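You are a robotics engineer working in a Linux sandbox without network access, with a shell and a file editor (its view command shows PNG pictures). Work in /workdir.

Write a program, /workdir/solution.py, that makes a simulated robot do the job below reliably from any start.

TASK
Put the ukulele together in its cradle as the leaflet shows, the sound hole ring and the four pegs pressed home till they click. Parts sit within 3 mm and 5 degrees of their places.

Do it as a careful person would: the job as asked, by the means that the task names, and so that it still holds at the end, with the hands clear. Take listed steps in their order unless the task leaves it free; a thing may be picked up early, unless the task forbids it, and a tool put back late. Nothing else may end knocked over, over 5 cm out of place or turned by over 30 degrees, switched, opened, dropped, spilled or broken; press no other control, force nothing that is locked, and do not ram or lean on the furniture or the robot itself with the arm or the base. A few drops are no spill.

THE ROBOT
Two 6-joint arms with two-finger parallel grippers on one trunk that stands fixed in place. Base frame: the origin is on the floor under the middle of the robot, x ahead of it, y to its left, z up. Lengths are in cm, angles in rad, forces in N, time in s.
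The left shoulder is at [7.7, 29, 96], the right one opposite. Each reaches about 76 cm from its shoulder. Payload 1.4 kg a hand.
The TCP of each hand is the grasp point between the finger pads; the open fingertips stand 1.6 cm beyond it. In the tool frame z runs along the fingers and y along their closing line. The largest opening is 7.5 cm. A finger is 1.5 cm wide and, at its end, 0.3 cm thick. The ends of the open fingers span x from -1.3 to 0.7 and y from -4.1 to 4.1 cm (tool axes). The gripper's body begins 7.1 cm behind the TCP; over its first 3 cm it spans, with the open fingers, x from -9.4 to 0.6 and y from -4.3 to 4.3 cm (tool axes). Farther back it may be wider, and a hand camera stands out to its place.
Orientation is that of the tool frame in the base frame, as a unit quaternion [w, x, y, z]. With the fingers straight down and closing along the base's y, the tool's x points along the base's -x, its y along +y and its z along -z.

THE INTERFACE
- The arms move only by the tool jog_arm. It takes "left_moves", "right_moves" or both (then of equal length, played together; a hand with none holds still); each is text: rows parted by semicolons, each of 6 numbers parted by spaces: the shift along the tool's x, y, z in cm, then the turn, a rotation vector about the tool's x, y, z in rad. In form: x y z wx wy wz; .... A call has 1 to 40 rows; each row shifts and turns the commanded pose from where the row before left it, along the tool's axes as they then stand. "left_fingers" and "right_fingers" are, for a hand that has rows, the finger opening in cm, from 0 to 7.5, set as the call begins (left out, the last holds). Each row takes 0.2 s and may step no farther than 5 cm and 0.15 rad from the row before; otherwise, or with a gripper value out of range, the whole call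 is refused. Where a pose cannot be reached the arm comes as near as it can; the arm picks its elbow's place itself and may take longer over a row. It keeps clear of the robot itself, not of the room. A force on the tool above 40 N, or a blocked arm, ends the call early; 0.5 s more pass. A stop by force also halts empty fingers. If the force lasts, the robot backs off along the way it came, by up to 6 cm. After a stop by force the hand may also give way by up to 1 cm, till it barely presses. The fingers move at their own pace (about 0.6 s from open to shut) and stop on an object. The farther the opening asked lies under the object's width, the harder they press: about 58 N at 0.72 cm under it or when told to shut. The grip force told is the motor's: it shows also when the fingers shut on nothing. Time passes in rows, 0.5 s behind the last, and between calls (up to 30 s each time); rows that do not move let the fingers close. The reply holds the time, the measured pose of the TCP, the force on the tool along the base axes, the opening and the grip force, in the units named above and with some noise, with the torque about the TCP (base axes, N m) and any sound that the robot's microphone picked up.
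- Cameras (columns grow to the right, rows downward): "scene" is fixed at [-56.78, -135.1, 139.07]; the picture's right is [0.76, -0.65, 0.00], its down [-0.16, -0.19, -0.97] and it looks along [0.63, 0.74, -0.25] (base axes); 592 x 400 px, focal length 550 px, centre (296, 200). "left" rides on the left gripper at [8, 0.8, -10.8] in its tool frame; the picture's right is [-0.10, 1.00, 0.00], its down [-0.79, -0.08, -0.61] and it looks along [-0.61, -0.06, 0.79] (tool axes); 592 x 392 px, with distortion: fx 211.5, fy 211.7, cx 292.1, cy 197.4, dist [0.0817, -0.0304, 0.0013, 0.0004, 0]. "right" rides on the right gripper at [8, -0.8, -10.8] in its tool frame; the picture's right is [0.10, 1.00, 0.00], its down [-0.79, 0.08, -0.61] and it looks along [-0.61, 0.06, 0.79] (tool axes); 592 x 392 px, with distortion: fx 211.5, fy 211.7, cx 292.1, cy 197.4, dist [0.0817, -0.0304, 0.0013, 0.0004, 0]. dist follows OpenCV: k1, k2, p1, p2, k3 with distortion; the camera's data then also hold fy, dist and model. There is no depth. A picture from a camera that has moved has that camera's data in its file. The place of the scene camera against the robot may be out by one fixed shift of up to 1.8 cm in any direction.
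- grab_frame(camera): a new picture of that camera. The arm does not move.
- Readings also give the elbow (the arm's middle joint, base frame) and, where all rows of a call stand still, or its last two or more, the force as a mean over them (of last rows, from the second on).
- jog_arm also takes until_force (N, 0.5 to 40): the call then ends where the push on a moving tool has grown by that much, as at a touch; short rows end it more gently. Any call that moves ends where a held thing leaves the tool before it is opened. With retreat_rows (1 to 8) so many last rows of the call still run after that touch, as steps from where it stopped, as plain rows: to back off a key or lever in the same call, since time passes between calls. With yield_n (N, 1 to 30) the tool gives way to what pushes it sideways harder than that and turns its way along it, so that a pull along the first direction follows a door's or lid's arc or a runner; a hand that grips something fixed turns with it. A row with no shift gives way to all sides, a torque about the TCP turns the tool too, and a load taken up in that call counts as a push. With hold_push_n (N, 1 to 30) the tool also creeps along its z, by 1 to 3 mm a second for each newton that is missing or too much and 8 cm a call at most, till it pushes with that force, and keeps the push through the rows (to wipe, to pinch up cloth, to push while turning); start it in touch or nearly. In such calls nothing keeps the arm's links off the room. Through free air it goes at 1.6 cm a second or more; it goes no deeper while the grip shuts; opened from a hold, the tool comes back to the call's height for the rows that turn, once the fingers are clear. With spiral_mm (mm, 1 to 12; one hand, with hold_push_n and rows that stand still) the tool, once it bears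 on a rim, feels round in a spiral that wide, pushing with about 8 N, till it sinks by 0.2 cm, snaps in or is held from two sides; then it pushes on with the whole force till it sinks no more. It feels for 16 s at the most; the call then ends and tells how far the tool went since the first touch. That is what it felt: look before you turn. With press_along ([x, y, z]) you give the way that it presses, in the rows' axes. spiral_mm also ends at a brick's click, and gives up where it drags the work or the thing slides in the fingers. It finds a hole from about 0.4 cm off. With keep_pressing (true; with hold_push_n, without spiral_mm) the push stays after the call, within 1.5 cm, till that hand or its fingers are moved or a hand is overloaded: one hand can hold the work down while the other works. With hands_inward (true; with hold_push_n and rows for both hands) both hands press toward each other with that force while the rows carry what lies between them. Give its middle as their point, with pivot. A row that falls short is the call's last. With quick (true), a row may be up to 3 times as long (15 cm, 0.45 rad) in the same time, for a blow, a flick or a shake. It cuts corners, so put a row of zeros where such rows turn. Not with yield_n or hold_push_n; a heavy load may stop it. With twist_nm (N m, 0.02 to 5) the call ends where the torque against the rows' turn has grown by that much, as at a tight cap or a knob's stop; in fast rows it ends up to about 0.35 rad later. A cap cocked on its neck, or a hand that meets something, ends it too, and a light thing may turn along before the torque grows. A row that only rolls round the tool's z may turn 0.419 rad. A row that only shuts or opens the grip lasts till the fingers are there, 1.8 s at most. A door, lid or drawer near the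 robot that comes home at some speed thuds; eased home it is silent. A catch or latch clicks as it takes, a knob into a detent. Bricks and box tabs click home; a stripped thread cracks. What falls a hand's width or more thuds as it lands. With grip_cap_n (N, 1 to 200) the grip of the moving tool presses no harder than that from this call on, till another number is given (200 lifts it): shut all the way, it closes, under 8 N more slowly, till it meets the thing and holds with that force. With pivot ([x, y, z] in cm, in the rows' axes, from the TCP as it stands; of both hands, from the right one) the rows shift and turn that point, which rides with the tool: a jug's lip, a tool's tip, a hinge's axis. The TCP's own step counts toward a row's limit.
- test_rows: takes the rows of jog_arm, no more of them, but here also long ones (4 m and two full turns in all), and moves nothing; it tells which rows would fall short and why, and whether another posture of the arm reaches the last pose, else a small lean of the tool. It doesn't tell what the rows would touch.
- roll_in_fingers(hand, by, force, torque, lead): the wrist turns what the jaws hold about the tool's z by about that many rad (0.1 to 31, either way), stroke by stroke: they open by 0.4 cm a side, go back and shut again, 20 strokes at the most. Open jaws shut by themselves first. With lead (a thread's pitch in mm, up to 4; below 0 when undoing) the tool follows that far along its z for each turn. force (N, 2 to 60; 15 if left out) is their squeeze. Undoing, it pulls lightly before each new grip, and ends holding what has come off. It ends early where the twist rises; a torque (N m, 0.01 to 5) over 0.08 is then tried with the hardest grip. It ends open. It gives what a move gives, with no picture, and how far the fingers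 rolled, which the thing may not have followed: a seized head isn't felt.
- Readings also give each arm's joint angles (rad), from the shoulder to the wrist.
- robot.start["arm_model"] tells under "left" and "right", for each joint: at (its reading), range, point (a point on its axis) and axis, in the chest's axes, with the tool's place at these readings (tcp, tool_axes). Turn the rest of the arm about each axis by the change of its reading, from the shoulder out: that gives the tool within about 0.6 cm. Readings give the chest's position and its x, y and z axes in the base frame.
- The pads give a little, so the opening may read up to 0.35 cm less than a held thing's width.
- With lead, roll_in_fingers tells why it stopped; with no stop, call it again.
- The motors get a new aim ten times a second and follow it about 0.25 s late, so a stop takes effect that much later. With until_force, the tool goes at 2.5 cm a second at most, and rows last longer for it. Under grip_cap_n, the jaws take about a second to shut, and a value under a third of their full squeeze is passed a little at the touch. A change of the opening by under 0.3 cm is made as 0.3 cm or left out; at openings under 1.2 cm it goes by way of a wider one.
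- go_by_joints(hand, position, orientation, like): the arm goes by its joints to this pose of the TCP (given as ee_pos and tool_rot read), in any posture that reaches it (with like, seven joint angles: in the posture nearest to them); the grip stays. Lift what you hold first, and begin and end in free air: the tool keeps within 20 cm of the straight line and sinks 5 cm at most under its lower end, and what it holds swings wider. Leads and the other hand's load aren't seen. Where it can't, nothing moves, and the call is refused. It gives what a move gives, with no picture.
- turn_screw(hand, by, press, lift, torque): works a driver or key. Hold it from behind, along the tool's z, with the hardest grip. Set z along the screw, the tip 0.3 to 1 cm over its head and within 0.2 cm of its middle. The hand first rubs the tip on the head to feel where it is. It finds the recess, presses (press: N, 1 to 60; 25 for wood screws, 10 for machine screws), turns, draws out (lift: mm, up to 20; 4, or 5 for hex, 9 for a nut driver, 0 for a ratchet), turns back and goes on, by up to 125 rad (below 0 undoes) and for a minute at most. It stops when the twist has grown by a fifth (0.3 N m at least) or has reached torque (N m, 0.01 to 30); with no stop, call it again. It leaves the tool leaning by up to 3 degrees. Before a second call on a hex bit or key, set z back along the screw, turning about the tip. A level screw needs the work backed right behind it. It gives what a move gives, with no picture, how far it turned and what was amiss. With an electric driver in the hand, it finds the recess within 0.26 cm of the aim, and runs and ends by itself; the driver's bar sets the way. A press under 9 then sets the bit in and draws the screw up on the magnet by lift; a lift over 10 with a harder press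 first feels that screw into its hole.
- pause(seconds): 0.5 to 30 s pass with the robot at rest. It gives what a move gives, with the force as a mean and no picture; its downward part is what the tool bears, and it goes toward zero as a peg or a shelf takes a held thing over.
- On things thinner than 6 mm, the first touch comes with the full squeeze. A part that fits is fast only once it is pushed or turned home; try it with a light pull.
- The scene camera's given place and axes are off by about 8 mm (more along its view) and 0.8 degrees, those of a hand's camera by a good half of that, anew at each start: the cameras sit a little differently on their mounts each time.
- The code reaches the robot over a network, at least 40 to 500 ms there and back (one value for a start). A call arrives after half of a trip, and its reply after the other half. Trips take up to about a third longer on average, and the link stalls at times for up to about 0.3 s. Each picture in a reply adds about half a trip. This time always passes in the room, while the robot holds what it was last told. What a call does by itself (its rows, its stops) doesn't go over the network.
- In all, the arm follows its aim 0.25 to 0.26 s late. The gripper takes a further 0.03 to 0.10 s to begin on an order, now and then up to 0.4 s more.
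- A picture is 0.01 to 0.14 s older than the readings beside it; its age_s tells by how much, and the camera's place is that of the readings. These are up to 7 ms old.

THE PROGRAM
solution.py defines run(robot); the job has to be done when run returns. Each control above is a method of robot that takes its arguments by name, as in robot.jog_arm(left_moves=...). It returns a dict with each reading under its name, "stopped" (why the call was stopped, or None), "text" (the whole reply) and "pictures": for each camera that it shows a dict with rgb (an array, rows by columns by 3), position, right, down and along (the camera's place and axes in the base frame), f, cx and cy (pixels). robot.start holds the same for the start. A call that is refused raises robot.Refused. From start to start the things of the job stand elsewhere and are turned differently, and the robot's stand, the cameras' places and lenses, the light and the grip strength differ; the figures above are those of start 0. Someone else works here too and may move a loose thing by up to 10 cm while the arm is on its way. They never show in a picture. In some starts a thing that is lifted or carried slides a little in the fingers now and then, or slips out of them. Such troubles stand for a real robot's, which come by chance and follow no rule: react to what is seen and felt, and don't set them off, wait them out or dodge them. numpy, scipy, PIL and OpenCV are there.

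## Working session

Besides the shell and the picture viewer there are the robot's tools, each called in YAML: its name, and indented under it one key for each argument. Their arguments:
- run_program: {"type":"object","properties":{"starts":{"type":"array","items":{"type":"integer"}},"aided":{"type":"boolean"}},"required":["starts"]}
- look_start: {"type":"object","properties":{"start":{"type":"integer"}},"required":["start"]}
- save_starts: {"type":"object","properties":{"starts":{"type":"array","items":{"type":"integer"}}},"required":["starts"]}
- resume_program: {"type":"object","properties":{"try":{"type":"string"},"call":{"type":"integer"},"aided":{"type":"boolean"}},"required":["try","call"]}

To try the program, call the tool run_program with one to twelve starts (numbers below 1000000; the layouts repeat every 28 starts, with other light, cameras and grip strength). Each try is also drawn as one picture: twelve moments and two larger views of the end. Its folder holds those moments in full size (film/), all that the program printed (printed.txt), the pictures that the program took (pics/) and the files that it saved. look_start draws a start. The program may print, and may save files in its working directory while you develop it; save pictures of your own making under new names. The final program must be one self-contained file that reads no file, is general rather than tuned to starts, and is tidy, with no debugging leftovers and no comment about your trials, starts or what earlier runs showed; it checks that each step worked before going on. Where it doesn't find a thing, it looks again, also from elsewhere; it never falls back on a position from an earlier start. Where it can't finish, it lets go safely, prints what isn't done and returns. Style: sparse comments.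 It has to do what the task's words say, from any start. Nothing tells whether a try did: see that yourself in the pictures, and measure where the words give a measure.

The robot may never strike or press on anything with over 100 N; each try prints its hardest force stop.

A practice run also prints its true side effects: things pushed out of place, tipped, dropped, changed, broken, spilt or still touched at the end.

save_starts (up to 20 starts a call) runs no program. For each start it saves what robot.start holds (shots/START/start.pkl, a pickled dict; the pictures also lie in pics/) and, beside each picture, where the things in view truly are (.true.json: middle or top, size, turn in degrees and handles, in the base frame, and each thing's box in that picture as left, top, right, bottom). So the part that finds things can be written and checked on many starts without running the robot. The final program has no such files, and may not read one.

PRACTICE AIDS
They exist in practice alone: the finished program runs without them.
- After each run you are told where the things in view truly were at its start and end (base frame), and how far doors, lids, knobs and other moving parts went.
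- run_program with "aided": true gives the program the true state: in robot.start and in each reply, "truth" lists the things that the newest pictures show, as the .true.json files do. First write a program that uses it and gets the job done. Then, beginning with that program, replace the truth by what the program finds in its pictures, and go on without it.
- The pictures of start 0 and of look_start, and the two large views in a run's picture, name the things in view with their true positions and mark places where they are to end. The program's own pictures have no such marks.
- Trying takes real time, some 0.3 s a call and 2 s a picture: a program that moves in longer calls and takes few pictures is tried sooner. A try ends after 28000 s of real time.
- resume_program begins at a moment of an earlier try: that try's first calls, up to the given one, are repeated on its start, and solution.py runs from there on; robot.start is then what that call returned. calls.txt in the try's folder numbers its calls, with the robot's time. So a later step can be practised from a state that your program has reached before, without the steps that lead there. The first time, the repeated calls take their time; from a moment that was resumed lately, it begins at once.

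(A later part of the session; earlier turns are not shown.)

```bash
cd /workdir/dev; cat src/j_job.py; cat run_a.py; cat ed.py
```

```text
# ---------------------------------------------------------------- the job

NEAR = (54, 48.5)  # how far before the base the body's middle line may lie, at the left and at the right hand
CLICKING = ('ring', 'peg')


class Job(Hands):
    def __init__(self, robot):
        super().__init__(robot)
        self.located, self.hauls = set(), 0
        self.seats = seats_of(self.body, self.neck, self.named('bridge'))

    def survey(self):
        for arm in self.arms:
            if arm not in self.located:
                self.station(arm.partner, *PARK)
                self.locate(arm)
                self.located.add(arm)
        for place in (0, -47, 0), (1, 21, 0):
            self.glance(place)
        for part in self.parts:
            if not part.found:
                self.find(part, 6 if part.name == 'saddle' else 14)
                log('FOUND', part.name, part.found, part.place) #DEV

    def need(self, part):
        if not part.found and not self.find(part):
            raise Trouble('the %s was not found' % part.name)

    def move(self, part, seat, later=None):
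        """Picks a part up and brings it to a better spot, or into its seat; then it returns the arm."""
        route = plan(self.arms, part, seat, self.space(part), later)
        if np.isinf(route.cost):
            part.loosen(.5, 5)
            self.look_at(part.place, part)
            raise Trouble('the %s cannot be taken' % part.name)
        arm, G = route.arm, GRASPS[part.name].T[route.grasp] #DEV
        log('ROUTE', part.name, route.cost, arm.name, 'lean/tilt', np.arcsin(G[2, :2]) / DEG, G[:3, 3], part.place, isinstance(route.target, tuple) or route.target[:3, 3]) #DEV
        arm, started = route.arm, part.name == 'peg' and seat.holds(part)
        turn = seat.turn_of(part.T)
        self.pick(arm, part, route.grasp)
        if not started:
            self.lift(arm)
            if not isinstance(route.target, tuple):
                self.put_down(arm, route.target)
                part.tried = []
                return None
            turn = route.target[1]
        arm.heard = ''
        if part.name == 'peg':
            self.start_peg(Fit(arm, seat, turn), started)
        else:
            self.insert(Fit(arm, seat, turn))
        seat.clicked = part.name in CLICKING and arm.clicked()
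        self.leave(arm)
        return self.centre_nut(part, seat) if part.name == 'nut' else arm

    def clear_away(self, in_the_way, later):
        for part in self.parts:
            for _ in range(3):
                if part.last_seen is not None:
                    self.need(part)
                if part.found and not part.seat and in_the_way(part):
                    self.move(part, next(seat for seat in self.seats if seat.kind == part.name), later)

    def bring_near(self):
        """Draws the board to where the hands reach the whole neck from above."""
        shifts = [min(near + arm.errors[0], 0) for arm, near in zip(self.arms, NEAR)]
        if shifts[1] > -1.3 or self.hauls > 3:
            return
        later = [copy.copy(arm) for arm in self.arms]
        for arm, shift in zip(later, shifts):
            arm.errors = arm.rebased(pose(-shift * X))
        self.clear_away(lambda part: part.place[0] < -21.5 or (part.points < (-22, 99, -.3)).all(1).any(), later)
        self.hauls += 1
        self.haul(shifts)
        if NEAR[1] + self.arms[1].errors[0] < -1.3:
            raise Trouble('the board is still far off')

    def clear_neck_rest(self):
        under = lambda part: part is not self.neck and (abs(part.points[:, :2] - (0, -27)) < (2.8, 15)).all(1).any()
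        self.clear_away(under, self.arms)

    def work_on(self, part, seat):
        """Presses or centres a part that has started into its seat, twice at most; else moves it."""
        self.need(part)
        started = seat.holds(part) and (seat.kind != 'peg' or seat.misfit(part)[0] > -2.6)
        seat.presses = seat.presses + 1 if started and seat.presses < 2 else 0
        if not seat.presses:
            return self.move(part, seat)
        if seat.kind == 'peg':
            return self.squeeze_peg(part, seat)
        if seat.kind == 'nut' and abs(seat.misfit(part)[0]) > HOME['nut'][0]:
            return self.centre_nut(part, seat)
        return self.press_down(part, seat)

    def fill(self, seat):
        loose = [part for part in self.parts if part.name == seat.kind and not part.seat]
        for _ in range(6):
            part = min(loose, key=lambda part: (not part.found, not seat.holds(part), part.place[0]))
            if not seat.clicked:
                arm = self.work_on(part, seat)
                if not arm:
                    continue
            log('RELEASED', part.name, seat.clicked, truth(part)) #DEV
            if seat.clicked or part is self.neck or seat.kind in HOME and self.confirm(part, seat):
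                part.seat, seat.part, seat.presses, part.found, part.tried = seat, part, 0, True, []
                if part is self.neck:
                    self.look(arm, part)
                else:
                    part.move_to(seat.T)
                    seat.carrier.riders.append(part)
                return
            if seat.kind in CLICKING:
                self.look(arm, part, *[self.neck] * (seat.carrier is self.neck))
        raise Trouble('the %s is not home' % seat.kind)

    def confirm(self, part, seat):
        """Whether a part is home, by a picture from above and one from the side, and two more in case of doubt."""
        riders, focus = seat.carrier.riders, [self.neck] * (seat.carrier is self.neck)
        for _ in range(2):
            part.move_to(seat.T)
            part.flat, part.cov, seen = False, part.doubt(.3, 8), True
            for along in (None, unit(X - .45 * Z)):
                seat.carrier.riders, part.mute = riders + [part] * (part not in riders), True
                try:
                    view = self.look_at(part.place, *focus, nearest=13, along=along)
                finally:
                    seat.carrier.riders, part.mute = riders, False
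                things = self.fixtures + self.standing() + hand_things(view.opening)
                share, count = view.fit(things, [part], (6, 3, 2), part.group(), 2)[part]
                there, shown = presence(view, things, part)
                log('CONFIRM', part.name, share, int(count), there, shown, unit(part.place - (view.T @ view.mount)[:3, 3]), norm(part.place - (view.T @ view.mount)[:3, 3]), seat.misfit(part), gap(seat.T, part.T)[3:] / DEG, truth(part)) #DEV
                snap(view, things) #DEV
                seen = seen and share > .5 and there > .4
            if seen and seat.holds(part, HOME):
                part.move_to(seat.T)
                return True
            if seen and seat.holds(part):
                return False
        if not seen:
            self.lose(part)
        return False

    def inspect(self):
        """Looks at the parts that only lie in their seats, and takes any that has moved as loose again."""
        for seat in self.seats[1:]:
            if seat.part and seat.kind not in CLICKING and not self.confirm(seat.part, seat):
                for part in seat.part.group():
                    part.seat.carrier.riders.remove(part)
                    part.seat.part, part.seat = None, None

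    def askew(self):
        """The angle between the neck and the body."""
        self.look_at((0, -14, TOP), self.body, self.neck, nearest=27)
        log('ASKEW', gap(self.seats[0].T, self.neck.T) * (1, 1, 1, 57, 57, 57), gap(np.eye(4), self.body.T) * (1, 1, 1, 57, 57, 57), truth(self.neck)) #DEV
        return gap(self.seats[0].T, self.neck.T)[5]

    def straighten(self):
        """The joint has play: swings the head by a peg till the neck is in line with the body."""
        for _ in range(5):
            angle = self.askew()
            if abs(angle) < .3 * DEG:
                return
            arm, part = self.pinch([seat.part for seat in self.seats[6:8]], np.flatnonzero(GRASPS['peg'].final))
            shift = angle * (part.place[1] - self.neck.T[1, 3]) * X
            arm.advance(moved(arm.T, shift), FINGERTIPS, unit(shift), 0, .2, patience=2)
            self.neck.move_to(self.neck.T @ pose(turn=rot(-angle * Z)))
            self.leave(arm)
        raise Trouble('the neck stays askew')

    def put_back(self):
        for _ in range(3):
            shifts = [apply(self.table.T, (0, y, 0))[0] for y in (20, -33)]
            if max(shifts) < 2.5:
                return
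            self.haul(np.maximum(shifts, 0))

    def recover(self):
        """Gets both hands clear and empty."""
        for arm in self.arms:
            part = arm.held
            if part:
                arm.grip(0)
            if part and arm.opening < .08 and not (part.name == 'saddle' and part.found):
                self.lose(part)
                part.T, part.riding, arm.held = arm.T @ part.T, False, None
            if arm.held and arm.exit is None and any(seat.holds(self.placed(arm)) for seat in self.seats[6:] if part.name == 'peg'):
                self.leave(arm)
            if not arm.held and arm.exit is not None:
                arm.relax()
                arm.grip(min(arm.opening + 1, 7.5))
            self.withdraw(arm)
        for arm in self.arms:
            if arm.held:
                self.lay_aside(arm)
            if arm.mismatches > 1:
                self.park(arm.partner)
                self.park(arm)
                arm.unlearn()
                self.locate(arm)

    def attempt(self, step, *arguments, tries=8):
        for k in range(tries):
            try:
                if k:
                    self.recover()
                step(*arguments)
                checkpoint(self) #DEV
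                return
            except (Trouble, self.robot.Refused) as trouble:
                log('TROUBLE', step.__name__, trouble) #DEV
                reason = trouble
        raise Trouble(reason)

    def assemble(self):
        self.attempt(self.survey)
        self.attempt(self.bring_near)
        if not self.neck.seat:
            self.attempt(self.clear_neck_rest)
        for _ in range(3):
            for seat in self.seats:
                if not seat.part:
                    self.attempt(self.fill, seat, tries=10)
            self.attempt(self.straighten)
            self.attempt(self.inspect)
            if all(seat.part for seat in self.seats):
                return

    def finish(self):
        self.recover()
        self.put_back()
        if all(seat.part for seat in self.seats):
            self.straighten()

    def rest(self):
        self.recover()
        for arm in self.arms:
            self.park(arm)


def run(robot):
    job = Job(robot)
    for phase in (job.assemble, lambda: job.attempt(job.finish, tries=4), lambda: job.attempt(job.rest, tries=3)):
        try:
            phase()
        except Trouble as trouble:
            print('Gave up:', trouble)
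    missing = [seat.kind for seat in job.seats if not seat.part]
    print('Not fitted: ' + ', '.join(missing) if missing else 'The ukulele is put together.')
_run=run; _Job=Job
def run(robot):
    import traceback,pickle,os,time
    global checkpoint,Job
    class Count:
        n=0; start=robot.start; Refused=robot.Refused; pics=0; k=0
        def __getattr__(s,k):
            def f(**a):
                Count.n+=1; Count.pics+=k=='grab_frame'; r=getattr(robot,k)(**a)
                if r.get('truth'): TRUTH['now']=r['truth']['things'] if isinstance(r['truth'],dict) else r['truth']
                return r
            return f
    t0=time.time(); cfg=eval(open('/workdir/dev/cfg.txt').read()); cfg={**cfg.get('all',{}),**cfg.get(int(os.getcwd().split('start')[-1]),{})}
    TRUTH['also']=cfg.get('also',('body',))
    class Stop(Exception): pass
    global log
    log0=log
    def log(*a):
        log0(*a); Count.tr=getattr(Count,'tr',0)+(a[0]=='TROUBLE')
        if Count.tr>cfg.get('troubles',99) and a[0]=='TROUBLE': raise Stop
    def checkpoint(job):
        Count.k+=1; P=job.parts+[job.body]
        pickle.dump(dict(n=Count.n,k=Count.k,table=job.table.T,hauls=job.hauls,clicked=[s.clicked for s in job.seats],arms=[{a:v for a,v in vars(x).items() if a not in('robot','held','partner')} for x in job.arms],
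            parts=[dict({a:v for a,v in vars(p).items() if a not in('shape','seat','riders','tried')},seat=p.seat and job.seats.index(p.seat),riders=[job.parts.index(r) for r in p.riders]) for p in P]),open('ck%d.pkl'%Count.k,'wb'))
        done=sum(bool(s.part) for s in job.seats)
        log('CHECKPOINT',Count.k,'done',done,'call',Count.n,'pics',Count.pics,'t',int(time.time()-t0))
        pickle.dump(DUMPS,open('dumps.pkl','wb'))
        if done>=cfg.get('stop',99) or Count.k>=cfg.get('stopk',99): raise Stop
    if cfg.get('ck'):
        d=pickle.load(open(cfg['ck'],'rb')); Count.n=d['n']; Count.k=d['k']-2; Arm.__init__=lambda s,r,n:vars(s).update(d['arms'][n=='right'],robot=r,held=None)
        def Job(r):
            job=_Job(r); job.table.T=d['table']; job.hauls=d['hauls']; job.located=set(job.arms)
            for s,c in zip(job.seats,d['clicked']): s.clicked=c
            for p,v in zip(job.parts+[job.body],d['parts']):
                vars(p).update(v,seat=None if v['seat'] is None else job.seats[v['seat']],riders=[job.parts[r] for r in v['riders']])
                if p.seat: p.seat.part=p
            exec(cfg.get('code',''),globals(),locals())
            return job
    try: _run(Count())
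    except Stop: pass
    except Exception: print(traceback.format_exc()[-500:])
    pickle.dump(DUMPS,open('dumps.pkl','wb'))
def sub(f,a,b,n=1):
    s=open('/workdir/dev/src/'+f.removesuffix('.py')+'.py').read(); assert s.count(a)>=1,(f,a); open('/workdir/dev/src/'+f.removesuffix('.py')+'.py','w').write(s.replace(a,b) if n==0 else s.replace(a,b,n))
def between(f,a,b,new):
    s=open('/workdir/dev/src/'+f.removesuffix('.py')+'.py').read(); i=s.index(a); j=s.index(b,i) if b else len(s); open('/workdir/dev/src/'+f.removesuffix('.py')+'.py','w').write(s[:i]+new+s[j:])
```

```bash
cd /workdir/dev; cat src/h_scene.py
```

```text
# ---------------------------------------------------------------- the scene

PARK = ((22, 42, 99), 30, 0)
THIN = ('nut', 'saddle', 'peg')
SEARCHED = ((4, 21), (-10, 22), (-15, -5), (-13, -24), (11, 13), (-5, -46), (3, -25), (12, 0), (-24, 5), (2, -48), (-24, -30), (0, 0))


def poses_of(bodies):
    return {body: (body.T, body.cov) for body in bodies}


def restore(poses):
    for body, (T, cov) in poses.items():
        body.move_to(T)
        body.cov = cov


class Scene:
    """What is known of the kit, and the moves that serve to see it."""

    def __init__(self, robot):
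        self.robot, self.arms = robot, [Arm(robot, name) for name in SIDES]
        self.arms[0].partner, self.arms[1].partner = self.arms[::-1]
        self.body = Part('body')
        self.body.found = True
        self.fixtures = [Thing(name, shape, mute=name in ('table', 'rails')) for name, shape in FIXTURES.items()] + [self.body]
        self.parts = [Part(kind) for kind in ('neck', 'fretboard', 'ring', 'bridge', 'peg', 'peg', 'peg', 'peg', 'nut', 'saddle')]
        self.table, self.neck = self.named('table'), self.named('neck')
        self.views, self.random = [], np.random.default_rng(0)

    def named(self, name):
        return next(thing for thing in self.fixtures + self.parts if thing.name == name)

    def standing(self):
        return [part for part in self.parts if part.found and not part.riding]

    def things(self, arm):
        return self.fixtures + self.standing() + ([arm.held] if arm.held else []) + hand_things(arm.opening)

    def space(self, without=None):
        return Space([(part.shape, part.T) for part in self.standing() if part is not without], self.table.T)

    def picture(self, arm):
        view = View(self.robot.grab_frame(camera=arm.name)['pictures'][arm.name], arm.T, arm.mount)
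        view.cov, view.opening = arm.doubt()[1] + spread(.1, .2), arm.opening
        dump(self, arm, view) #DEV
        return view

    def station(self, arm, place, heading, lean):
        """Goes to a pose given in the base frame, well above the table."""
        arm.swing(backward(arm.side, pose(np.multiply(place, (1, arm.side, 1)), leaning(heading * arm.side * DEG, lean * DEG))), 7.5)

    def locate(self, arm):
        """Finds the camera's place on the hand and the board's place before the arm."""
        for place, lean in (((40, 25, 97), 16), ((36, 18, 102), 10), ((42, 32, 104), 8), ((34, 26, 96), 24)):
            self.station(arm, place, 0, lean)
            view, hand = self.picture(arm), hand_things(arm.opening)
            start, cov = view.T, view.cov
            fingers, mounts, view.mount = hand_things(arm.opening, False), [], np.eye(4)
            for x, z in itertools.product((-.4, .4), (-1.3, 0, 1.3)):
                view.T, view.cov = arm.mount @ pose((0, x, z)), spread(.5, .25)
                mounts.append((agreement(view.fit(fingers, [view], (16, 10, 6, 3, 2)), fingers)[0], view.T))
            share, view.mount = max(mounts, key=lambda mount: mount[0])
            log('mount', share, gap(arm.mount, view.mount)) #DEV
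            for seed in range(3 * (share > .75)):
                view.T, view.cov = start, cov
                align_by_colour(view, hand, seed)
                view.cov = spread(1.5, 3)
                view.fit(self.fixtures + hand, [view], (16, 10))
                view.cov = spread(1., 2)
                if agreement(view.fit(self.fixtures + hand, [view], (10, 6, 3)), self.fixtures)[0] > .6:
                    arm.mount = view.mount
                    arm.learn(view.T, view.cov)
                    arm.mismatches = 0
                    self.views.append(view)
                    log('located', arm.name, arm.errors[:3], arm.errors[3:9] / DEG) #DEV
                    return
        raise Trouble('the board was not found')

    def park(self, arm):
        T = arm.pose_at(backward(arm.side, pose(np.multiply(PARK[0], (1, arm.side, 1)), leaning(PARK[1] * arm.side * DEG, 0))))
        if norm(gap(arm.T, T)[:3]) > 3:
            self.travel(arm, T, alone=False)

    def raised(self, arm, T, height):
        """Joint angles for a pose above T, drawn toward the shoulder as far as the reach demands."""
        inward = unit((shoulder(arm.side) + arm.errors[:3] - T[:3, 3]) * (1, 1, 0))
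        options = arm.joints(np.array([moved(T, height * (Z + share * inward)) for share in (0, .15, .3, .6, -.3, -.6)]))
        return options[np.argmax(np.minimum(leeway(options), .1))]

    def travel(self, arm, T, opening=None, alone=True):
        """Takes the hand to a pose, over whatever lies between; to be alone, it sends the other one aside."""
        if alone:
            self.park(arm.partner)
        space, goal = self.space(), arm.joints(T)
        load = apply(arm.held.T, arm.held.shape.points) if arm.held else np.zeros((0, 3))
        width, best = max(arm.opening, opening or 0), None
        for up, down in sorted(itertools.product((0, 3, 6, 10, 15), repeat=2), key=sum):
            stops = [self.raised(arm, arm.T, up), self.raised(arm, T, down)]
            poses = np.array([arm.pose_at(q) for q in np.linspace(*stops, 4 + int(abs(stops[1] - stops[0]).max() / .06))])
            room = space.room(arm, moved(poses, -1.2 * Z), width, load).min()
            if leeway(stops[1]) > -.05 and (leeway(stops[0]) > -.05 or not up) and (best is None or room > best[0]):
                best = room, up, down, stops
                if room == len(MARGINS):
                    break
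        if best is None or best[0] < 1:
            raise Trouble('there is no free way for the %s hand' % arm.name)
        _, up, down, stops = best
        log('travel', arm.name, best[:3], T[:3, 3]) #DEV
        if up:
            arm.line(arm.pose_at(stops[0]), 2.5)
        arm.swing(stops[1] if down else goal, opening)
        if down:
            arm.line(T, 2.)

    def match(self, view, things, free):
        """Fits a view and the free parts; where that is poor, again with a wider reach or with the neck swung in its joint."""
        only = self.fixtures + [thing for part in free for thing in part.group()]
        before, swinging, best = poses_of([view, *free]), self.neck.seat and self.neck in free, (-1,)
        for reaches, swing in [((12, 6, 3, 2), 0), ((24, 16, 10, 6, 3, 2), 0)] + [((12, 6, 3, 2), a) for a in (-1.2, 1.2, -2.4, 2.4) if swinging]:
            restore(before)
            self.neck.move_to(self.neck.T @ pose(turn=rot(swing * DEG * Z)))
            view.cov = view.cov * (reaches[0] / 12) ** 3
            result = view.fit(things, [view, *free], reaches, only)
            share = agreement(result, {*self.fixtures, *(part for part in free if not part.riding and result[part][0] > .5)})[0]
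            score = min(share, result[self.neck][0] if swinging and result[self.neck][1] > 40 else 1)
            if score > best[0] + .04:
                best = score, share, result, poses_of(before)
            if score > .55:
                break
        restore(best[3])
        return best[1:3]

    def look(self, arm, *focus):
        """Takes a picture and corrects the arm's pose and the near parts' by it; the parts in focus have to show."""
        view, things = self.picture(arm), self.things(arm)
        riders = [rider for part in [self.body, *self.parts] for rider in part.riders]
        free = [part for part in [self.body, *self.parts] if part in things and part not in riders and
                (part in focus or part.riding or view.range_of(part) < 30)]
        for part in free:
            part.expect(part in focus)
        before = poses_of([view, *free])
        share, result = self.match(view, things, free)
        count = 0 #DEV
        log('look', arm.name, '%.2f %d' % (share, count), gap(before[view][0], view.T) * (1, 1, 1, 57, 57, 57), *['%s %.2f %d' % (p.name, *result[p]) for p in free]) #DEV
        if share < .45:
            restore(before)
            snap(view, things) #DEV
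            arm.mismatches += 1
            raise Trouble('a picture does not match the scene')
        arm.mismatches = 0
        arm.learn(view.T, view.cov)
        self.views = self.views[-5:] + [view]
        if arm.held: log('  held', gap(before[arm.held][0], arm.held.T) * (1, 1, 1, 57, 57, 57), apply(arm.T @ arm.held.T, arm.held.middle), np.arcsin((arm.T @ arm.held.T)[2, :2]) / DEG, truth(arm.held)) #DEV
        for part in free:
            if part is not self.body and not part.seat and result[part][0] < (.35 if part.riding and part.name == 'nut' else .7) and result[part][1] > 12:
                self.refit(view, things, part, result[part][0], *before[part])
        snap(view, things) #DEV
        for part in focus:
            if not part.found:
                raise Trouble('the %s is not where it was' % part.name)
        return view

    def refit(self, view, things, part, share, T, cov):
        """Tries wider for a part that fits badly, and gives it up if it is clearly gone."""
        best = share, part.T, part.cov
        for k in range(8):
            part.move_to(T)
            part.cov = cov
            if part.riding:
                part.cov = cov + part.slide(.4, 16)
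            else:
                part.loosen(.4, 6 if part.name not in ('neck', 'fretboard') else 2)
            if k:
                part.move_to(T @ step(self.random.multivariate_normal(np.zeros(6), part.cov)))
            share = view.fit(things, [part], (10, 6, 3, 2), part.group())[part][0]
            if share > best[0] + .08:
                best = share, part.T, part.cov
        share, T, part.cov = best
        part.move_to(T)
        there, shown = presence(view, things, part)
        log('  refit', part.name, share, there, shown) #DEV
        if shown > .3 and (share < .35 or share < .55 and there < .4):
            self.lose(part)

    def lose(self, part):
        part.last_seen = next((apply(arm.T, part.place) for arm in self.arms if arm.held is part), part.place)
        part.found, self.views = False, self.views[-1:]

    def face(self, part, view):
        """Turns a part that looks much alike from both sides round, if the picture speaks for that."""
        things, T, options = self.fixtures + self.standing() + hand_things(view.opening), part.T, []
        for turn in HALF_TURNS[:2]:
            part.T, part.cov = T @ turn, part.doubt(.1, 1)
            share = view.fit(things, [part], (3, 2), [part])[part][0]
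            options.append((share + min(presence(view, things, part)[0], 1), part.T))
        log('  face', options[0][0], options[1][0]) #DEV
        part.T = options[int(options[1][0] > options[0][0] + .08)][1]

    def guesses(self, part, view, known):
        """Poses that a missing part may have, with the height of what it would lie on: first its holders, then by colour."""
        yield [(T, None) for T in HOLDERS.get(part.name, []) if all(norm(T[:3, 3] - other.T[:3, 3]) > 1 for other in self.standing())]
        heights = self.space().heights
        for floors in [(0, TABLE_Z)] + [(TOP, TOP + .56)] * (part.handled and part.name != 'neck'):
            evidence, found = unexplained(view, known, part.name in THIN and floors[0] == 0), []
            for floor, turn in itertools.product(floors, RESTING[part.name]):
                allowed = lambda plan: ~kept_out(plan, self.table.T) & ((floor <= 0) | (abs(heights[cells(plan)] - floor) < .35))
                found += [(T, floor) for T in candidates(view, evidence, part.shape, turn, floor, allowed, 4)]
            yield found

    def spot(self, part, view):
        """The best pose that one picture offers for a missing part: its score, the pose, its covariance and flatness."""
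        known, best = self.fixtures + self.standing() + hand_things(view.opening), (0,)
        for guesses in self.guesses(part, view, known):
            for part.T, floor in guesses:
                level = part.floor()
                if floor in (0, TABLE_Z) and level not in (floor, None):
                    continue
                part.flat, part.cov = floor is None or level == floor and part.name not in ('neck', 'peg'), part.doubt(.03, .3)
                part.loosen(*((.1, 1) if floor is None else (.6, 3 if part.name in ('neck', 'fretboard') else 9)))
                share, count = view.fit(known + [part], [part], (4, 2) if floor is None else (10, 6, 3, 2), [part], 2)[part]
                there, shown = presence(view, known + [part], part)
                score = share * min(there / .75, 1) * min(shown / .6, 1) * min(count / 25, 1) * min(42 / view.range_of(part), 1) ** .5
                if kept_out(part.place[:2], self.table.T) or part.name == 'saddle' and floor is None and there < .7:
                    score = 0
                if score > best[0] and not any(norm(part.place - place) < 1.5 for place in part.not_at):
                    best = score, part.T, part.cov, part.flat
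            if best[0] > .75:
                break
        return best

    def viewpoint(self, point, nearest, along):
        """An arm and a pose from which its camera has a free and near view of a point, from above or along a direction."""
        space, options = self.space(), []
        for arm in self.arms:
            heading = np.arctan2(*(point - shoulder(arm.side) - arm.errors[:3])[1::-1])
            draws = self.random.uniform((-.6, -.15, .15, nearest), (.6, .9, .62, 44), (400, 4))
            turns = np.array([leaning(heading + a, lean) for a, lean, _, _ in draws])
            rays = (turns @ rot(-draws[:, 2:3] * Y))[..., 2]
            poses = np.array([pose(point - d * ray - R @ arm.mount[:3, 3], R) for R, ray, d in zip(turns, rays, draws[:, 3])])
            sight = point - rays[:, None] * np.arange(1.5, 16, .5)[:, None]
            able = (leeway(arm.joints(poses)) > .1) & (space.room(arm, moved(poses, -2.5 * Z), 7.5) == len(MARGINS))
            cost = draws[:, 3] + rays @ (14 * Z if along is None else -45 * along) + 30 * (sight[..., 2] < space.heights[cells(sight)]).any(1) + 5 * abs(draws[:, 0])
            cost += 6 * (norm(arm.T[:3, 3] - poses[:, :3, 3]) > 30) + 12 * (norm(arm.T[:3, 3] - poses[:, :3, 3]) < 5)
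            options += [(c, arm, T) for c, T in zip(cost[able], poses[able])]
        if not options:
            raise Trouble('a place cannot be looked at')
        return min(options, key=lambda option: option[0])[1:]

    def look_at(self, point, *focus, nearest=19, along=None):
        arm, T = self.viewpoint(np.array(point, float), nearest, along)
        self.travel(arm, T, 7.5)
        return self.look(arm, *focus)

    def glance(self, point):
        try:
            return [self.look_at(point)]
        except Trouble:
            if any(arm.mismatches > 1 for arm in self.arms):
                raise
            return []

    def find(self, part, looks=40):
        """Seeks a part in the latest pictures, then in new ones from all over the board.

        A weak find, and a thin part outside its holder, count only if a second picture shows the same.
        """
        places = [np.r_[place, 0] if place[0] < 10 else apply(self.table.T, (*place, 0)) for place in SEARCHED]
        homes = [apply(T, part.middle) for T in HOLDERS.get(part.name, [])]
        if part.last_seen is not None:
            places = sorted(places + [part.last_seen], key=lambda place: norm(place - part.last_seen))
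        part.not_at, suspect, views = part.not_at[-2:], None, self.views
        for k in range(looks):
            score, *found = max([(0,)] + [self.spot(part, view) for view in views], key=lambda result: result[0])
            middle = apply(found[0], part.middle) if score > .45 else None
            log('find', part.name, score, middle) #DEV
            again = suspect is not None and middle is not None and norm(middle - suspect) < 1.5
            plain = part.name not in THIN or middle is not None and any(norm(middle - home) < .5 for home in homes)
            if score > .6 and again or score > .72 and plain:
                part.found, (part.T, part.cov, part.flat) = True, found
                return True
            if suspect is not None:
                part.not_at.append(suspect)
            if k % 14 == 13:
                part.not_at = []
            suspect = None if again else middle
            if suspect is None:
                places.append(places.pop(0))
            views = self.glance(places[-1] if suspect is None else suspect)
        return False


SNAPS = [0] #DEV
DUMPS = [] #DEV
def dump(job, arm, view): #DEV
    DUMPS.append(dict(arm=arm.name, snap=SNAPS[0] + 1, T=view.T, cov=view.cov, mount=view.mount, opening=view.opening, table=job.table.T, parts=[(p.T, p.cov, p.found, p.riding, p.flat, p.seat and job.seats.index(p.seat)) for p in job.parts + [job.body]], truth=TRUTH.get('now'))) #DEV
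def snap(view, things): #DEV
    import sys; sys.path.insert(0, '/workdir/dev'); import viz #DEV
    SNAPS[0] += 1; cv2.imwrite('o%03d.jpg' % SNAPS[0], viz.overlay(None, view, things, 2, spacing=3)); log('  snap', SNAPS[0]) #DEV
```

```bash
cd /workdir/dev; cat src/f_parts.py src/g_space.py
```

```text
# ---------------------------------------------------------------- the kit

PADS = np.array([0, 0, 1.2])
HALF_TURNS = [pose(turn=rot(np.pi * axis)) for axis in (0 * Z, Z, X, Y)]
RESTING = {kind: [rot(angle * DEG * X) for angle in dict(neck=[5], nut=[0, 90], saddle=[0, 90]).get(kind, [0])] for kind in SHAPES}
HOLDERS = dict(neck=[pose((-16.5, -17.95, NECK_DEPTH))], fretboard=[pose((-18, 19.41, .8))], nut=[pose((-3.5, 20.5, .75))],
               saddle=[pose((4, 20.5, .75))], peg=[pose((x, -44.4, 1.6), rot(np.pi / 2 * Z)) for x in PEG_RESTS])
FIRM = dict(peg=(.04, .35), nut=(.08, 2.5))  # how little these slide in the fingers from picture to picture
SYMMETRIES = dict(ring=[pose(turn=rot(a * DEG * Z)) for a in range(0, 360, 15)], peg=HALF_TURNS[::2], nut=HALF_TURNS[:2], saddle=HALF_TURNS[:2])


class Part(Thing):
    def __init__(self, kind):
        super().__init__(kind, SHAPES[kind])
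        self.found, self.flat, self.handled, self.seat = False, False, False, None
        self.last_seen, self.not_at, self.tried = None, [], []
        self.middle = (self.shape.low + self.shape.high) / 2

    def doubt(self, shift, turn, upright=True):
        """Covariance of the pose from deviations about the part's middle, in the axes it is given in or its own."""
        R = self.T[:3, :3].T if upright else np.eye(3)
        A = np.block([[R, np.cross(np.eye(3), self.middle) @ R], [np.zeros((3, 3)), R]])
        return A @ spread(shift, turn) @ A.T

    def loosen(self, shift, turn):
        """Allows for a move; a part that lies flat can only slide."""
        freedom = .08 if self.flat else 1
        self.cov = self.cov + self.doubt((shift, shift, shift * freedom), (turn * freedom, turn * freedom, turn))

    def slide(self, shift, turn):
        """Covariance of the pose of a part that may have slid between the pads."""
        R = self.T[:3, :3].T
        A = np.block([[R, R @ np.cross(np.eye(3), PADS - self.T[:3, 3])], [np.zeros((3, 3)), R]])
        return A @ spread((shift, .03, shift), (.6, turn, .6)) @ A.T

    def expect(self, watched):
        """Allows for what the part may have done since the last picture."""
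        if self.riding:
            self.cov = self.slide(*FIRM[self.name]) if self.name in FIRM else self.cov + self.slide(.1, 4)
        elif self.name == 'body':
            self.move_to(step(.7 * gap(np.eye(4), self.T) * (1, 1, 0, 0, 0, 1)))
            self.cov = spread((.1, .1, .01), (.03, .1, 1)) if watched else spread((.05, .05, .01), (.03, .05, .2))
        elif self.seat:
            yaw = np.clip(gap(self.seat.T, self.T)[5], -3 * DEG, 3 * DEG)
            self.move_to(self.seat.T @ pose(turn=rot(yaw * Z)))
            self.cov = spread((.04, .08, .03), (.2, .6, 2) if watched else (.15, .5, .3))
        else:
            self.loosen(*((.1, 1.) if watched else (.02, .2)))

    @property
    def points(self):
        return apply(self.T, self.shape.points)

    @property
    def place(self):
        return apply(self.T, self.middle)

    def floor(self):
        """The height of the board or the table, if all of the part is over one of them."""
        over = (abs(self.points[:, :2] - (-6.5, -14)) < (16, 40)).all(1)
        return 0 if over.all() else None if over.any() else TABLE_Z


# How far a part may seem off its place, along the seat's axes and in degrees: to be home, and to be on its way there.
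HOME = dict(fretboard=(.4, .45, .22, 3), nut=(.16, .3, .2, 10), bridge=(.35, .35, .22, 4), saddle=(.35, .3, .2, 8))
STARTED = dict(neck=(.6, .6, .7, 5), fretboard=(.25, .3, .42, 3), nut=(.7, .25, .4, 12), ring=(.3, .3, .75, 7),
               bridge=(.25, .25, .42, 5), saddle=(.25, .2, .4, 8), peg=(3.6, .55, .55, 15))


class Seat:
    """Where a part belongs on its carrier. It goes in along `way` and engages `entry` cm before it is home.
    `probes` are the points of the part that have to meet."""

    def __init__(self, kind, carrier, T, entry, probes, way=-Z):
        self.kind, self.carrier, self.local, self.entry = kind, carrier, T, entry
        self.probes, self.local_way = np.array(probes, float), way
        self.part, self.clicked, self.presses = None, False, 0

    @property
    def T(self):
        return self.carrier.T @ self.local

    @property
    def way(self):
        return self.T[:3, :3] @ self.local_way

    def turn_of(self, T):
        """Of the ways round that the part may sit, the nearest to a pose."""
        return min(SYMMETRIES.get(self.kind, [np.eye(4)]), key=lambda turn: norm(gap(self.T @ turn, T)[3:]))

    def misfit(self, part):
        """How far a part's middle is off its place along the seat's axes, and by how many degrees it is turned."""
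        angles = gap(self.T @ self.turn_of(part.T), part.T)[3:] * (1, 1, self.kind != 'ring')
        return np.r_[apply(inv(self.T), part.place) - part.middle, norm(angles) / DEG]

    def holds(self, part, limits=STARTED):
        return (abs(self.misfit(part)) < limits[self.kind]).all()


def seats_of(body, neck, bridge):
    """In the leaflet's order."""
    seats = [Seat('neck', body, pose((0, -12, TOP)), NECK_DEPTH, [(0, 0, -NECK_DEPTH), (0, 1.5, -NECK_DEPTH)]),
             Seat('fretboard', neck, pose(), .52, [(0, y, 0) for y in NECK_PINS]),
             Seat('nut', neck, pose((0, np.mean(GROOVE), -.32)), .84, [(-1.8, 0, 0), (1.8, 0, 0)]),
             Seat('ring', body, pose((0, SOUND_HOLE_Y, TOP)), .78, [(0, 0, -.78)]),
             Seat('bridge', body, pose((0, BRIDGE_PIN[1], TOP)), .52, [(-BRIDGE_PIN[0], 0, 0), (BRIDGE_PIN[0], 0, 0)]),
             Seat('saddle', bridge, pose((0, -.51, .3)), .5, [(-2.2, 0, 0), (2.2, 0, 0)])]
    for k in (0, 2, 1, 3):
        T = pose((0, PEG_HOLES[k], PEG_HOLE_Z)) @ HALF_TURNS[k % 2] @ pose((4.38 - HEAD_HALF) * X)
        seats.append(Seat('peg', neck, T, 4.38, [(0, 0, 0)], X))
    return seats


class Grasps:
    """Poses of the tool in a part's axes, with the part's width between the pads, a cost, the part's axis that
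    points up, and whether the grasp serves to fit the part. The hand may approach askew, with a wider span:
    the closing fingers then turn a light part in line."""

    def __init__(self, kind):
        self.rows = []
        getattr(self, kind)()
        self.T, self.approach, self.width, self.span, self.cost, self.up, self.final = map(np.array, zip(*self.rows))

    def add(self, centre, closing, width, height, bite, cost=0., tilts=(0,), tilt_cost=0., up=Z, final=True, watch=None,
            skew=np.eye(4), spare=0.):
        """Grasps across a section of the part; the fingers end `bite` below its top, lean about
        their closing line and may be tilted about the part's length. The camera should stand toward `watch`."""
        pad = np.array([(x, 0, z) for z in np.linspace(-1, 1.5, 26) for x in np.linspace(-.6 - .86 * (1.5 - z), .6, 15)])
        for y, tilt, lean in itertools.product((closing, -closing), sorted({s * t for t in tilts for s in (-1, 1)}), np.arange(-60, 61, 7.5)):
            B = np.array([np.cross(up, y), y, -up]).T @ rot(tilt * DEG * X)
            c, s, turned = np.cos(tilt * DEG), abs(np.sin(tilt * DEG)), pad @ rot(lean * DEG * Y).T
            depth = turned[:, 2] - turned[:, 2].max() + bite
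            shift = (-turned[(depth > 0) & (depth < height), 0].mean(), 0, (width * s - height * c) / 2 + bite - turned[:, 2].max())
            T = pose(centre + B @ shift, B @ rot(lean * DEG * Y))
            unseen = 0 if watch is None else max(9 - (apply(T, (8, 0, -10.8)) - centre) @ watch, 0)
            across, total = width * c + height * s, cost + tilt_cost * abs(tilt) + (lean / 55) ** 2 + .2 * unseen
            self.rows.append((T, skew @ T, across, across + spare, total, up, final))

    def neck(self):
        for y in (-2, -3, -4.5, -6, -9, -12):
            self.add((0, y, -.35), X, 4.4 + .044 * y, .7, 1.2, .25 * abs(y + 2), (0, 7), .12, watch=Y)

    def fretboard(self):
        for y in (-2.5, -5, -7.5, -10, -12.5):
            self.add((0, y, .26), X, 4.38 + .046 * y, .52, .38, .1 * abs(y + 7.5), (0, 7), .08)

    def strip(self, length, thickness, bite):
        for yaw, tilt in itertools.product((0, 15, -15, 30, -30), (0, 12, -12, 24, -24, 36, -36)):
            self.add((0, 0, .55), Y, thickness, 1.1, bite, .08 * abs(yaw) + .06 * abs(tilt),
                     skew=turned_about(.75 * Z, rot(yaw * DEG * Z) @ rot(tilt * DEG * X)), spare=.025 * abs(yaw) + .006 * abs(tilt))
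        self.add((0, 0, .55), X, length, 1.1, .6, 1.)
        for up, flip in itertools.product((Y, -Y), (0, np.pi)):
            for yaw in (0, 8, -8):
                self.add((0, 0, .92), X, length, thickness, thickness - .02, 1. + .15 * abs(yaw), up=up, final=False,
                         skew=turned_about(.55 * Z, rot((flip + yaw * DEG) * Y)), spare=.02 * abs(yaw))
        for up, yaw in itertools.product((Y, -Y), (0, 15, -15, 30, -30)):
            self.add((0, 0, .55), Z, 1.1, thickness, thickness - .02, 1. + .08 * abs(yaw), up=up, final=False,
                     skew=turned_about(.55 * Z, rot(yaw * DEG * Y)), spare=.025 * abs(yaw))

    def nut(self):
        self.strip(3.6, .51, .27)

    def saddle(self):
        self.strip(4.4, .3, .42)

    def ring(self):
        for a in range(0, 180, 15):
            self.add((0, 0, .16), rot(a * DEG * Z)[0], 5.6, .32, .6)

    def bridge(self):
        self.add((0, 0, .4), Y, 2.18, .8, .62)
        self.add((0, 0, .4), X, 6.8, .8, .62, 2.)
        for x in (-1.6, 1.6):
            self.add((x, 0, .4), Y, 2.18, .8, .62, .6)

    def peg(self):
        self.add((-6.3, 0, 0), Y, 1.9, .64, .62)
        self.add((-3.1, 0, 0), Y, .65, .65, .62, 3., (0, 12, 24, 36), .02, final=False)


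GRASPS = {kind: Grasps(kind) for kind in SHAPES if kind != 'body'}
# ---------------------------------------------------------------- room to move

CELL, CORNER, GRID = .1, np.array([-45, -80]), (800, 1350)
MARGINS, TRUNK = (.1, .2, .4, .8), (16, 24)
# The leaflet, and the leads that lie on either side of the board: x, y and height.
KEEP_OUT = ((15.5, 19, -34, 9, 4), (19, 30, -34, 9, 25), (-1.2, 30, 29.7, 55, .4), (-1.2, 30, -80, -57.6, .4))


def cells(points):
    i, j = np.moveaxis(((points[..., :2] - CORNER) / CELL).astype(int), -1, 0)
    return np.clip(i, 0, GRID[0] - 1), np.clip(j, 0, GRID[1] - 1)


def stamp(heights, shape, T):
    corners = apply(T, shape.points)
    (i0, i1), (j0, j1) = cells(np.array([corners.min(0) - .3, corners.max(0) + .5]))
    plan = np.stack(np.meshgrid(np.arange(i0, i1), np.arange(j0, j1), indexing='ij'), -1)
    eye = corners.mean(0) + 300 * Z
    rays = np.c_[(plan.reshape(-1, 2) + .5) * CELL + CORNER - eye[:2], np.full(plan.size // 2, -300.)]
    depth = shape.cast(apply(inv(T), eye), rays @ T[:3, :3])[0].reshape(plan.shape[:2])
    heights[i0:i1, j0:j1] = np.maximum(heights[i0:i1, j0:j1], eye[2] - 300 * depth)


def fill(heights, outline, z):
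    cv2.fillConvexPoly(heights, np.int32((outline - CORNER) / CELL)[:, ::-1].copy(), float(z))


def fixed_heights():
    heights = np.full(GRID, TABLE_Z, np.float32)
    fill(heights, rectangle(-22.5, 9.5, -54, 26), 0)
    for name, shape in [*FIXTURES.items(), ('body', SHAPES['body'])]:
        if name not in ('table', 'board'):
            stamp(heights, shape, np.eye(4))
    return heights


def hand_points():
    """Points on the fingertips and on the rest of the hand; the fourth number is the side that they open to."""
    def finger(levels):
        for z, side in itertools.product(levels, (-1, 1)):
            back, thick = (np.interp(z, (-5.5, -1.13, 1.49), values) for values in ((-6.25, -2.84, -.58), (2.56, .73, .26)))
            yield from ((x, side * y, z, side) for x in np.linspace(back, .62, 3 if z > -2 else 4) for y in (0, thick))

    carriers = [(x, side * 3.3, z, side) for x in (-9, -6, -3, .9) for z in (-6, -9) for side in (-1, 1)]
    palm = [(x, y, z, 0) for x in (-9.4, -4, .9) for y in (-4.7, -1.6, 1.6, 4.7) for z in (-7, -10)]
    camera = [(x, y, z, 0) for x, z in ((4, -11), (7, -10), (9, -9.8), (10.4, -11.4), (10, -13)) for y in (-2, 0, 2)]
    return np.array(list(finger((1.49, .9, .1)))), np.array([*finger((-1.13, -2.5, -4, -5.5)), *carriers, *palm, *camera])


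FIXED_HEIGHTS = fixed_heights()
TIPS, HULL = hand_points()


class Space:
    """The heights of all that is in the way, widened by several margins."""

    def __init__(self, placed, table):
        self.heights = FIXED_HEIGHTS.copy()
        for *sides, z in KEEP_OUT:
            fill(self.heights, apply(table, level(rectangle(*sides), 0))[:, :2], z)
        for shape, T in placed:
            stamp(self.heights, shape, T)
        widened = lambda r: cv2.dilate(self.heights, np.ones((2 * round(r / CELL) + 1,) * 2, np.uint8))
        self.fine = [widened(r) - .04 for r in MARGINS]
        self.coarse = [widened(3 * r) + 1.5 * r for r in MARGINS]

    @staticmethod
    def clear(maps, points):
        """How many of the margins each set of points keeps."""
        where = cells(points)
        return sum((points[..., 2] > m[where]).all(-1) for m in maps)

    def room(self, arm, T, opening, load=np.zeros((0, 3))):
        place = lambda p: p @ np.swapaxes(T[:, :3, :3], 1, 2) + T[:, None, :3, 3]
        opened = lambda p: place(p[:, :3] + np.multiply.outer(opening * np.ones(len(T)) / 2, np.outer(p[:, 3], Y)))
        wrist = place(-TOOL[None])
        ahead = unit((wrist - shoulder(arm.side) - arm.errors[:3]) * (1, 1, 0))
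        ahead = unit(np.cross(np.cross(T[:, None, :3, 2], ahead), T[:, None, :3, 2]))
        motors = [wrist + reach * ahead + 4 * d for reach in (0, 6) for d in (-Z, X, -X, Y, -Y)]
        hull = np.concatenate([opened(HULL), *motors], 1)
        at_trunk = (abs(hull[..., :2] - arm.errors[:2]) < TRUNK).all(-1).any(-1)
        return np.minimum(self.clear(self.fine, np.concatenate([opened(TIPS), place(load)], 1)), self.clear(self.coarse, hull)) * ~at_trunk


# ---------------------------------------------------------------- planning

GAP, HOVER = .6, 5.5
FINGERTIPS, TIP = np.array([(0, 0, 1.2)]), np.array([.6, 0, 1.49])
# Fixtures by which a hand can hold the board: the fingertips' place, the width, a cost.
HANDLES = dict(left=[((x, 20.5, .25), 1.6, cost) for x, cost in ((-4.6, .1), (-3.5, 0), (-2.4, .1), (2.8, .3), (4, .3))] + [((-18, 19.5, .2), 1., .8)],
               right=[((x, -27, z), 2.09, .2 * abs(x)) for x in (-1.5, 0, 1.5) for z in (1.8, 2.6)] + [((-16.5, -33, 1.), 2.04, 0)])
CRAMPED = np.array([np.inf, 2.2, 1, .3, 0])
Route = collections.namedtuple('Route', 'cost arm grasp target')


def opening_for(width, gap=GAP):
    return np.minimum(width + 2 * gap, 7.5)


def strain(arm, poses, checks=()):
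    """Cost of holding each of many stacks of tool poses; infinite out of reach or in collision."""
    slack = np.min([leeway(arm.joints(T)) for T in poses], 0)
    cost = np.where(slack > .02, 14 * np.maximum(.35 - slack, 0) ** 2, np.inf)
    for space, T, opening in checks:
        able = np.isfinite(cost)
        cost[able] += CRAMPED[space.room(arm, T[able], np.broadcast_to(opening, cost.shape)[able])] / len(checks)
    return cost


def strain_lying(arm, grasps, chosen, T, space=None, taking=True):
    """Cost of the chosen grasps on a part that lies at T (one pose or many)."""
    tool = T[..., None, :, :] @ (grasps.approach if taking else grasps.T)[chosen]
    checks = [(space, backed(tool, d), opening_for(grasps.span[chosen])) for d in ((0, 1.2) if space else ())]
    return strain(arm, [tool, backed(tool, HOVER), moved(tool, 2.5 * Z)], checks)


def strain_seated(arm, seat, space):
    """For each grasp, the least cost of fitting the part with it, and the part's turn in the seat for that."""
    grasps, turns = GRASPS[seat.kind], np.array(SYMMETRIES.get(seat.kind, [np.eye(4)]))
    tool = (seat.T @ turns)[:, None] @ grasps.T
    ends = [moved(tool, -d * seat.way) for d in (dict(ring=.6, peg=.9).get(seat.kind, .28), seat.entry + 1)]
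    opening = opening_for(grasps.width, .35)
    cost = strain(arm, [tool, ends[1], backed(ends[0], 3)], [(space, T, opening) for T in ends])
    cost[:, ~grasps.final] = np.inf
    return cost.min(0), turns[cost.argmin(0)]


def free_spots(part, space, turn):
    """Poses in which the part can be put down on the board, and what it costs that they are cramped."""
    points = (part.shape.points - part.middle) @ turn.T
    height = -points[:, 2].min()
    spots = np.array([pose((x, y, height), rot(a * DEG * Z) @ turn) @ pose(-part.middle)
                      for x in np.arange(-19, -8, 2) for y in np.arange(-40, 23, 3) for a in range(0, 360, 30)])
    points = part.shape.points[::1 + len(points) // 150] @ np.swapaxes(spots[:, :3, :3], 1, 2) + spots[:, None, :3, 3]
    on_board = (abs(points[..., :2] - (-13.75, -14)) < (7.75, 39)).all((1, 2))
    room = space.clear(space.coarse, points + 1.25 * Z) * (space.clear(space.fine, points + .1 * Z) == 4) * on_board
    return spots[room > 0], CRAMPED[room[room > 0]] / 2


def lies_on_side(part):
    return part.name in ('nut', 'saddle') and abs(part.T[2, 2]) < .6


def plan(arms, part, seat, space, later=None):
    """The best next move of a part: into its seat, or to a spot on the board from which that is easier.

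    With `later`, the arms as they will stand to the board when the part is fitted, it is always to a spot.
    """
    grasps = GRASPS[part.name]
    loose = part.points[:, 2].min() < .3
    upright = np.flatnonzero((grasps.up @ part.T[2, :3] > .6) & (loose | (grasps.span == grasps.width)))
    take, fit, routes = {}, {}, [Route(np.inf, None, None, None)]
    for arm, fitter in zip(arms, later or arms):
        tried = sum(1.2 * (norm(grasps.approach - grasps.approach[k]).sum(1) < 1.2) for other, k in part.tried if other is arm)
        take[arm] = np.full(len(grasps.T), np.inf)
        take[arm][upright] = (grasps.cost + tried)[upright] + strain_lying(arm, grasps, upright, part.T, space)
        cost, turns = strain_seated(fitter, seat, space)
        k = (take[arm] + cost).argmin()
        routes += [] if later else [Route(take[arm][k] + cost[k], arm, k, (seat, turns[k]))]
        fit[fitter] = cost + grasps.cost + np.where(grasps.up[:, 2] > .6, 0, np.inf)
    best = min(routes, key=lambda route: route.cost)
    if best.cost < 3.5 or np.isfinite(best.cost) and seat.holds(part):
        return best

    def leg(costs, spots, space=None):
        table = np.full((len(spots), len(arms), len(grasps.T)), np.inf)
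        for k, (arm, cost) in enumerate(costs.items()):
            chosen = np.argsort(cost)[:60]
            table[:, k, chosen] = cost[chosen] + strain_lying(arm, grasps, chosen, spots, space, False)
        return table.reshape(len(spots), len(arms) * len(grasps.T))

    ways = [(RESTING[part.name][0], fit)]
    if lies_on_side(part):
        raising = (grasps.up @ part.T[2, :3] > .6) & (grasps.T[:, 2, 2] < -.75) & (grasps.width > 3) & (grasps.span == grasps.width)
        ways.append((rot(np.sign(part.T[2, 1]) * np.pi / 2 * X), dict.fromkeys(arms, np.where(raising, 8, np.inf))))
    for turn, onward in ways:
        spots, extra = free_spots(part, space, turn)
        extra = extra + 2.5 + .004 * norm(part.place - spots[:, :3, :3] @ part.middle - spots[:, :3, 3])
        first = np.argsort(extra + leg(take, spots).min(1) + leg(onward, spots).min(1).clip(0, 20))[:80]
        put, total = leg(take, spots[first], space), extra[first] + leg(onward, spots[first], space).min(1).clip(0, 20)
        for spot, costs, rest in zip(spots[first], put, total):
            k, grasp = divmod(costs.argmin(), len(grasps.T))
            routes.append(Route(costs.min() + rest, arms[k], grasp, spot))
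    return min(routes, key=lambda route: route.cost)


def vice(side, lean, aside, span, free=0.):
    """The tool's pose, in the axes of a peg's seat, with one fingertip on the shaft inside the slot and the other
    a little lower, beyond the button. `span` is the distance from the slot's wall to the button's end."""
    R = rot(-np.arcsin(.6 / span) * Y) @ np.array([side * Y, side * X, -Z]).T @ rot(lean * DEG * Y)
    return pose((BUTTON_TO_SLOT - 7.3 + free) * X + R @ (aside, -side * (span / 2 + free), -1.84), R)


def plan_haul(arm, shift, space):
    """The pose and the width of the best hold on the board for sliding it along x."""
    options = [(pose(place - R @ TIP, R), width, cost) for place, width, cost in HANDLES[arm.name]
               for R in (leaning(0, lean * DEG) for lean in range(10, 50, 5))]
    poses, widths, costs = map(np.array, zip(*options))
    costs = costs - 6 * poses[:, 2, 2] + strain(arm, [backed(moved(poses, d * X), b) for d in (0, shift) for b in (0, 3)],
                                                [(space, backed(poses, d), opening_for(widths)) for d in (0, 1.2)])
    return costs.min(), poses[costs.argmin()], widths[costs.argmin()]
```

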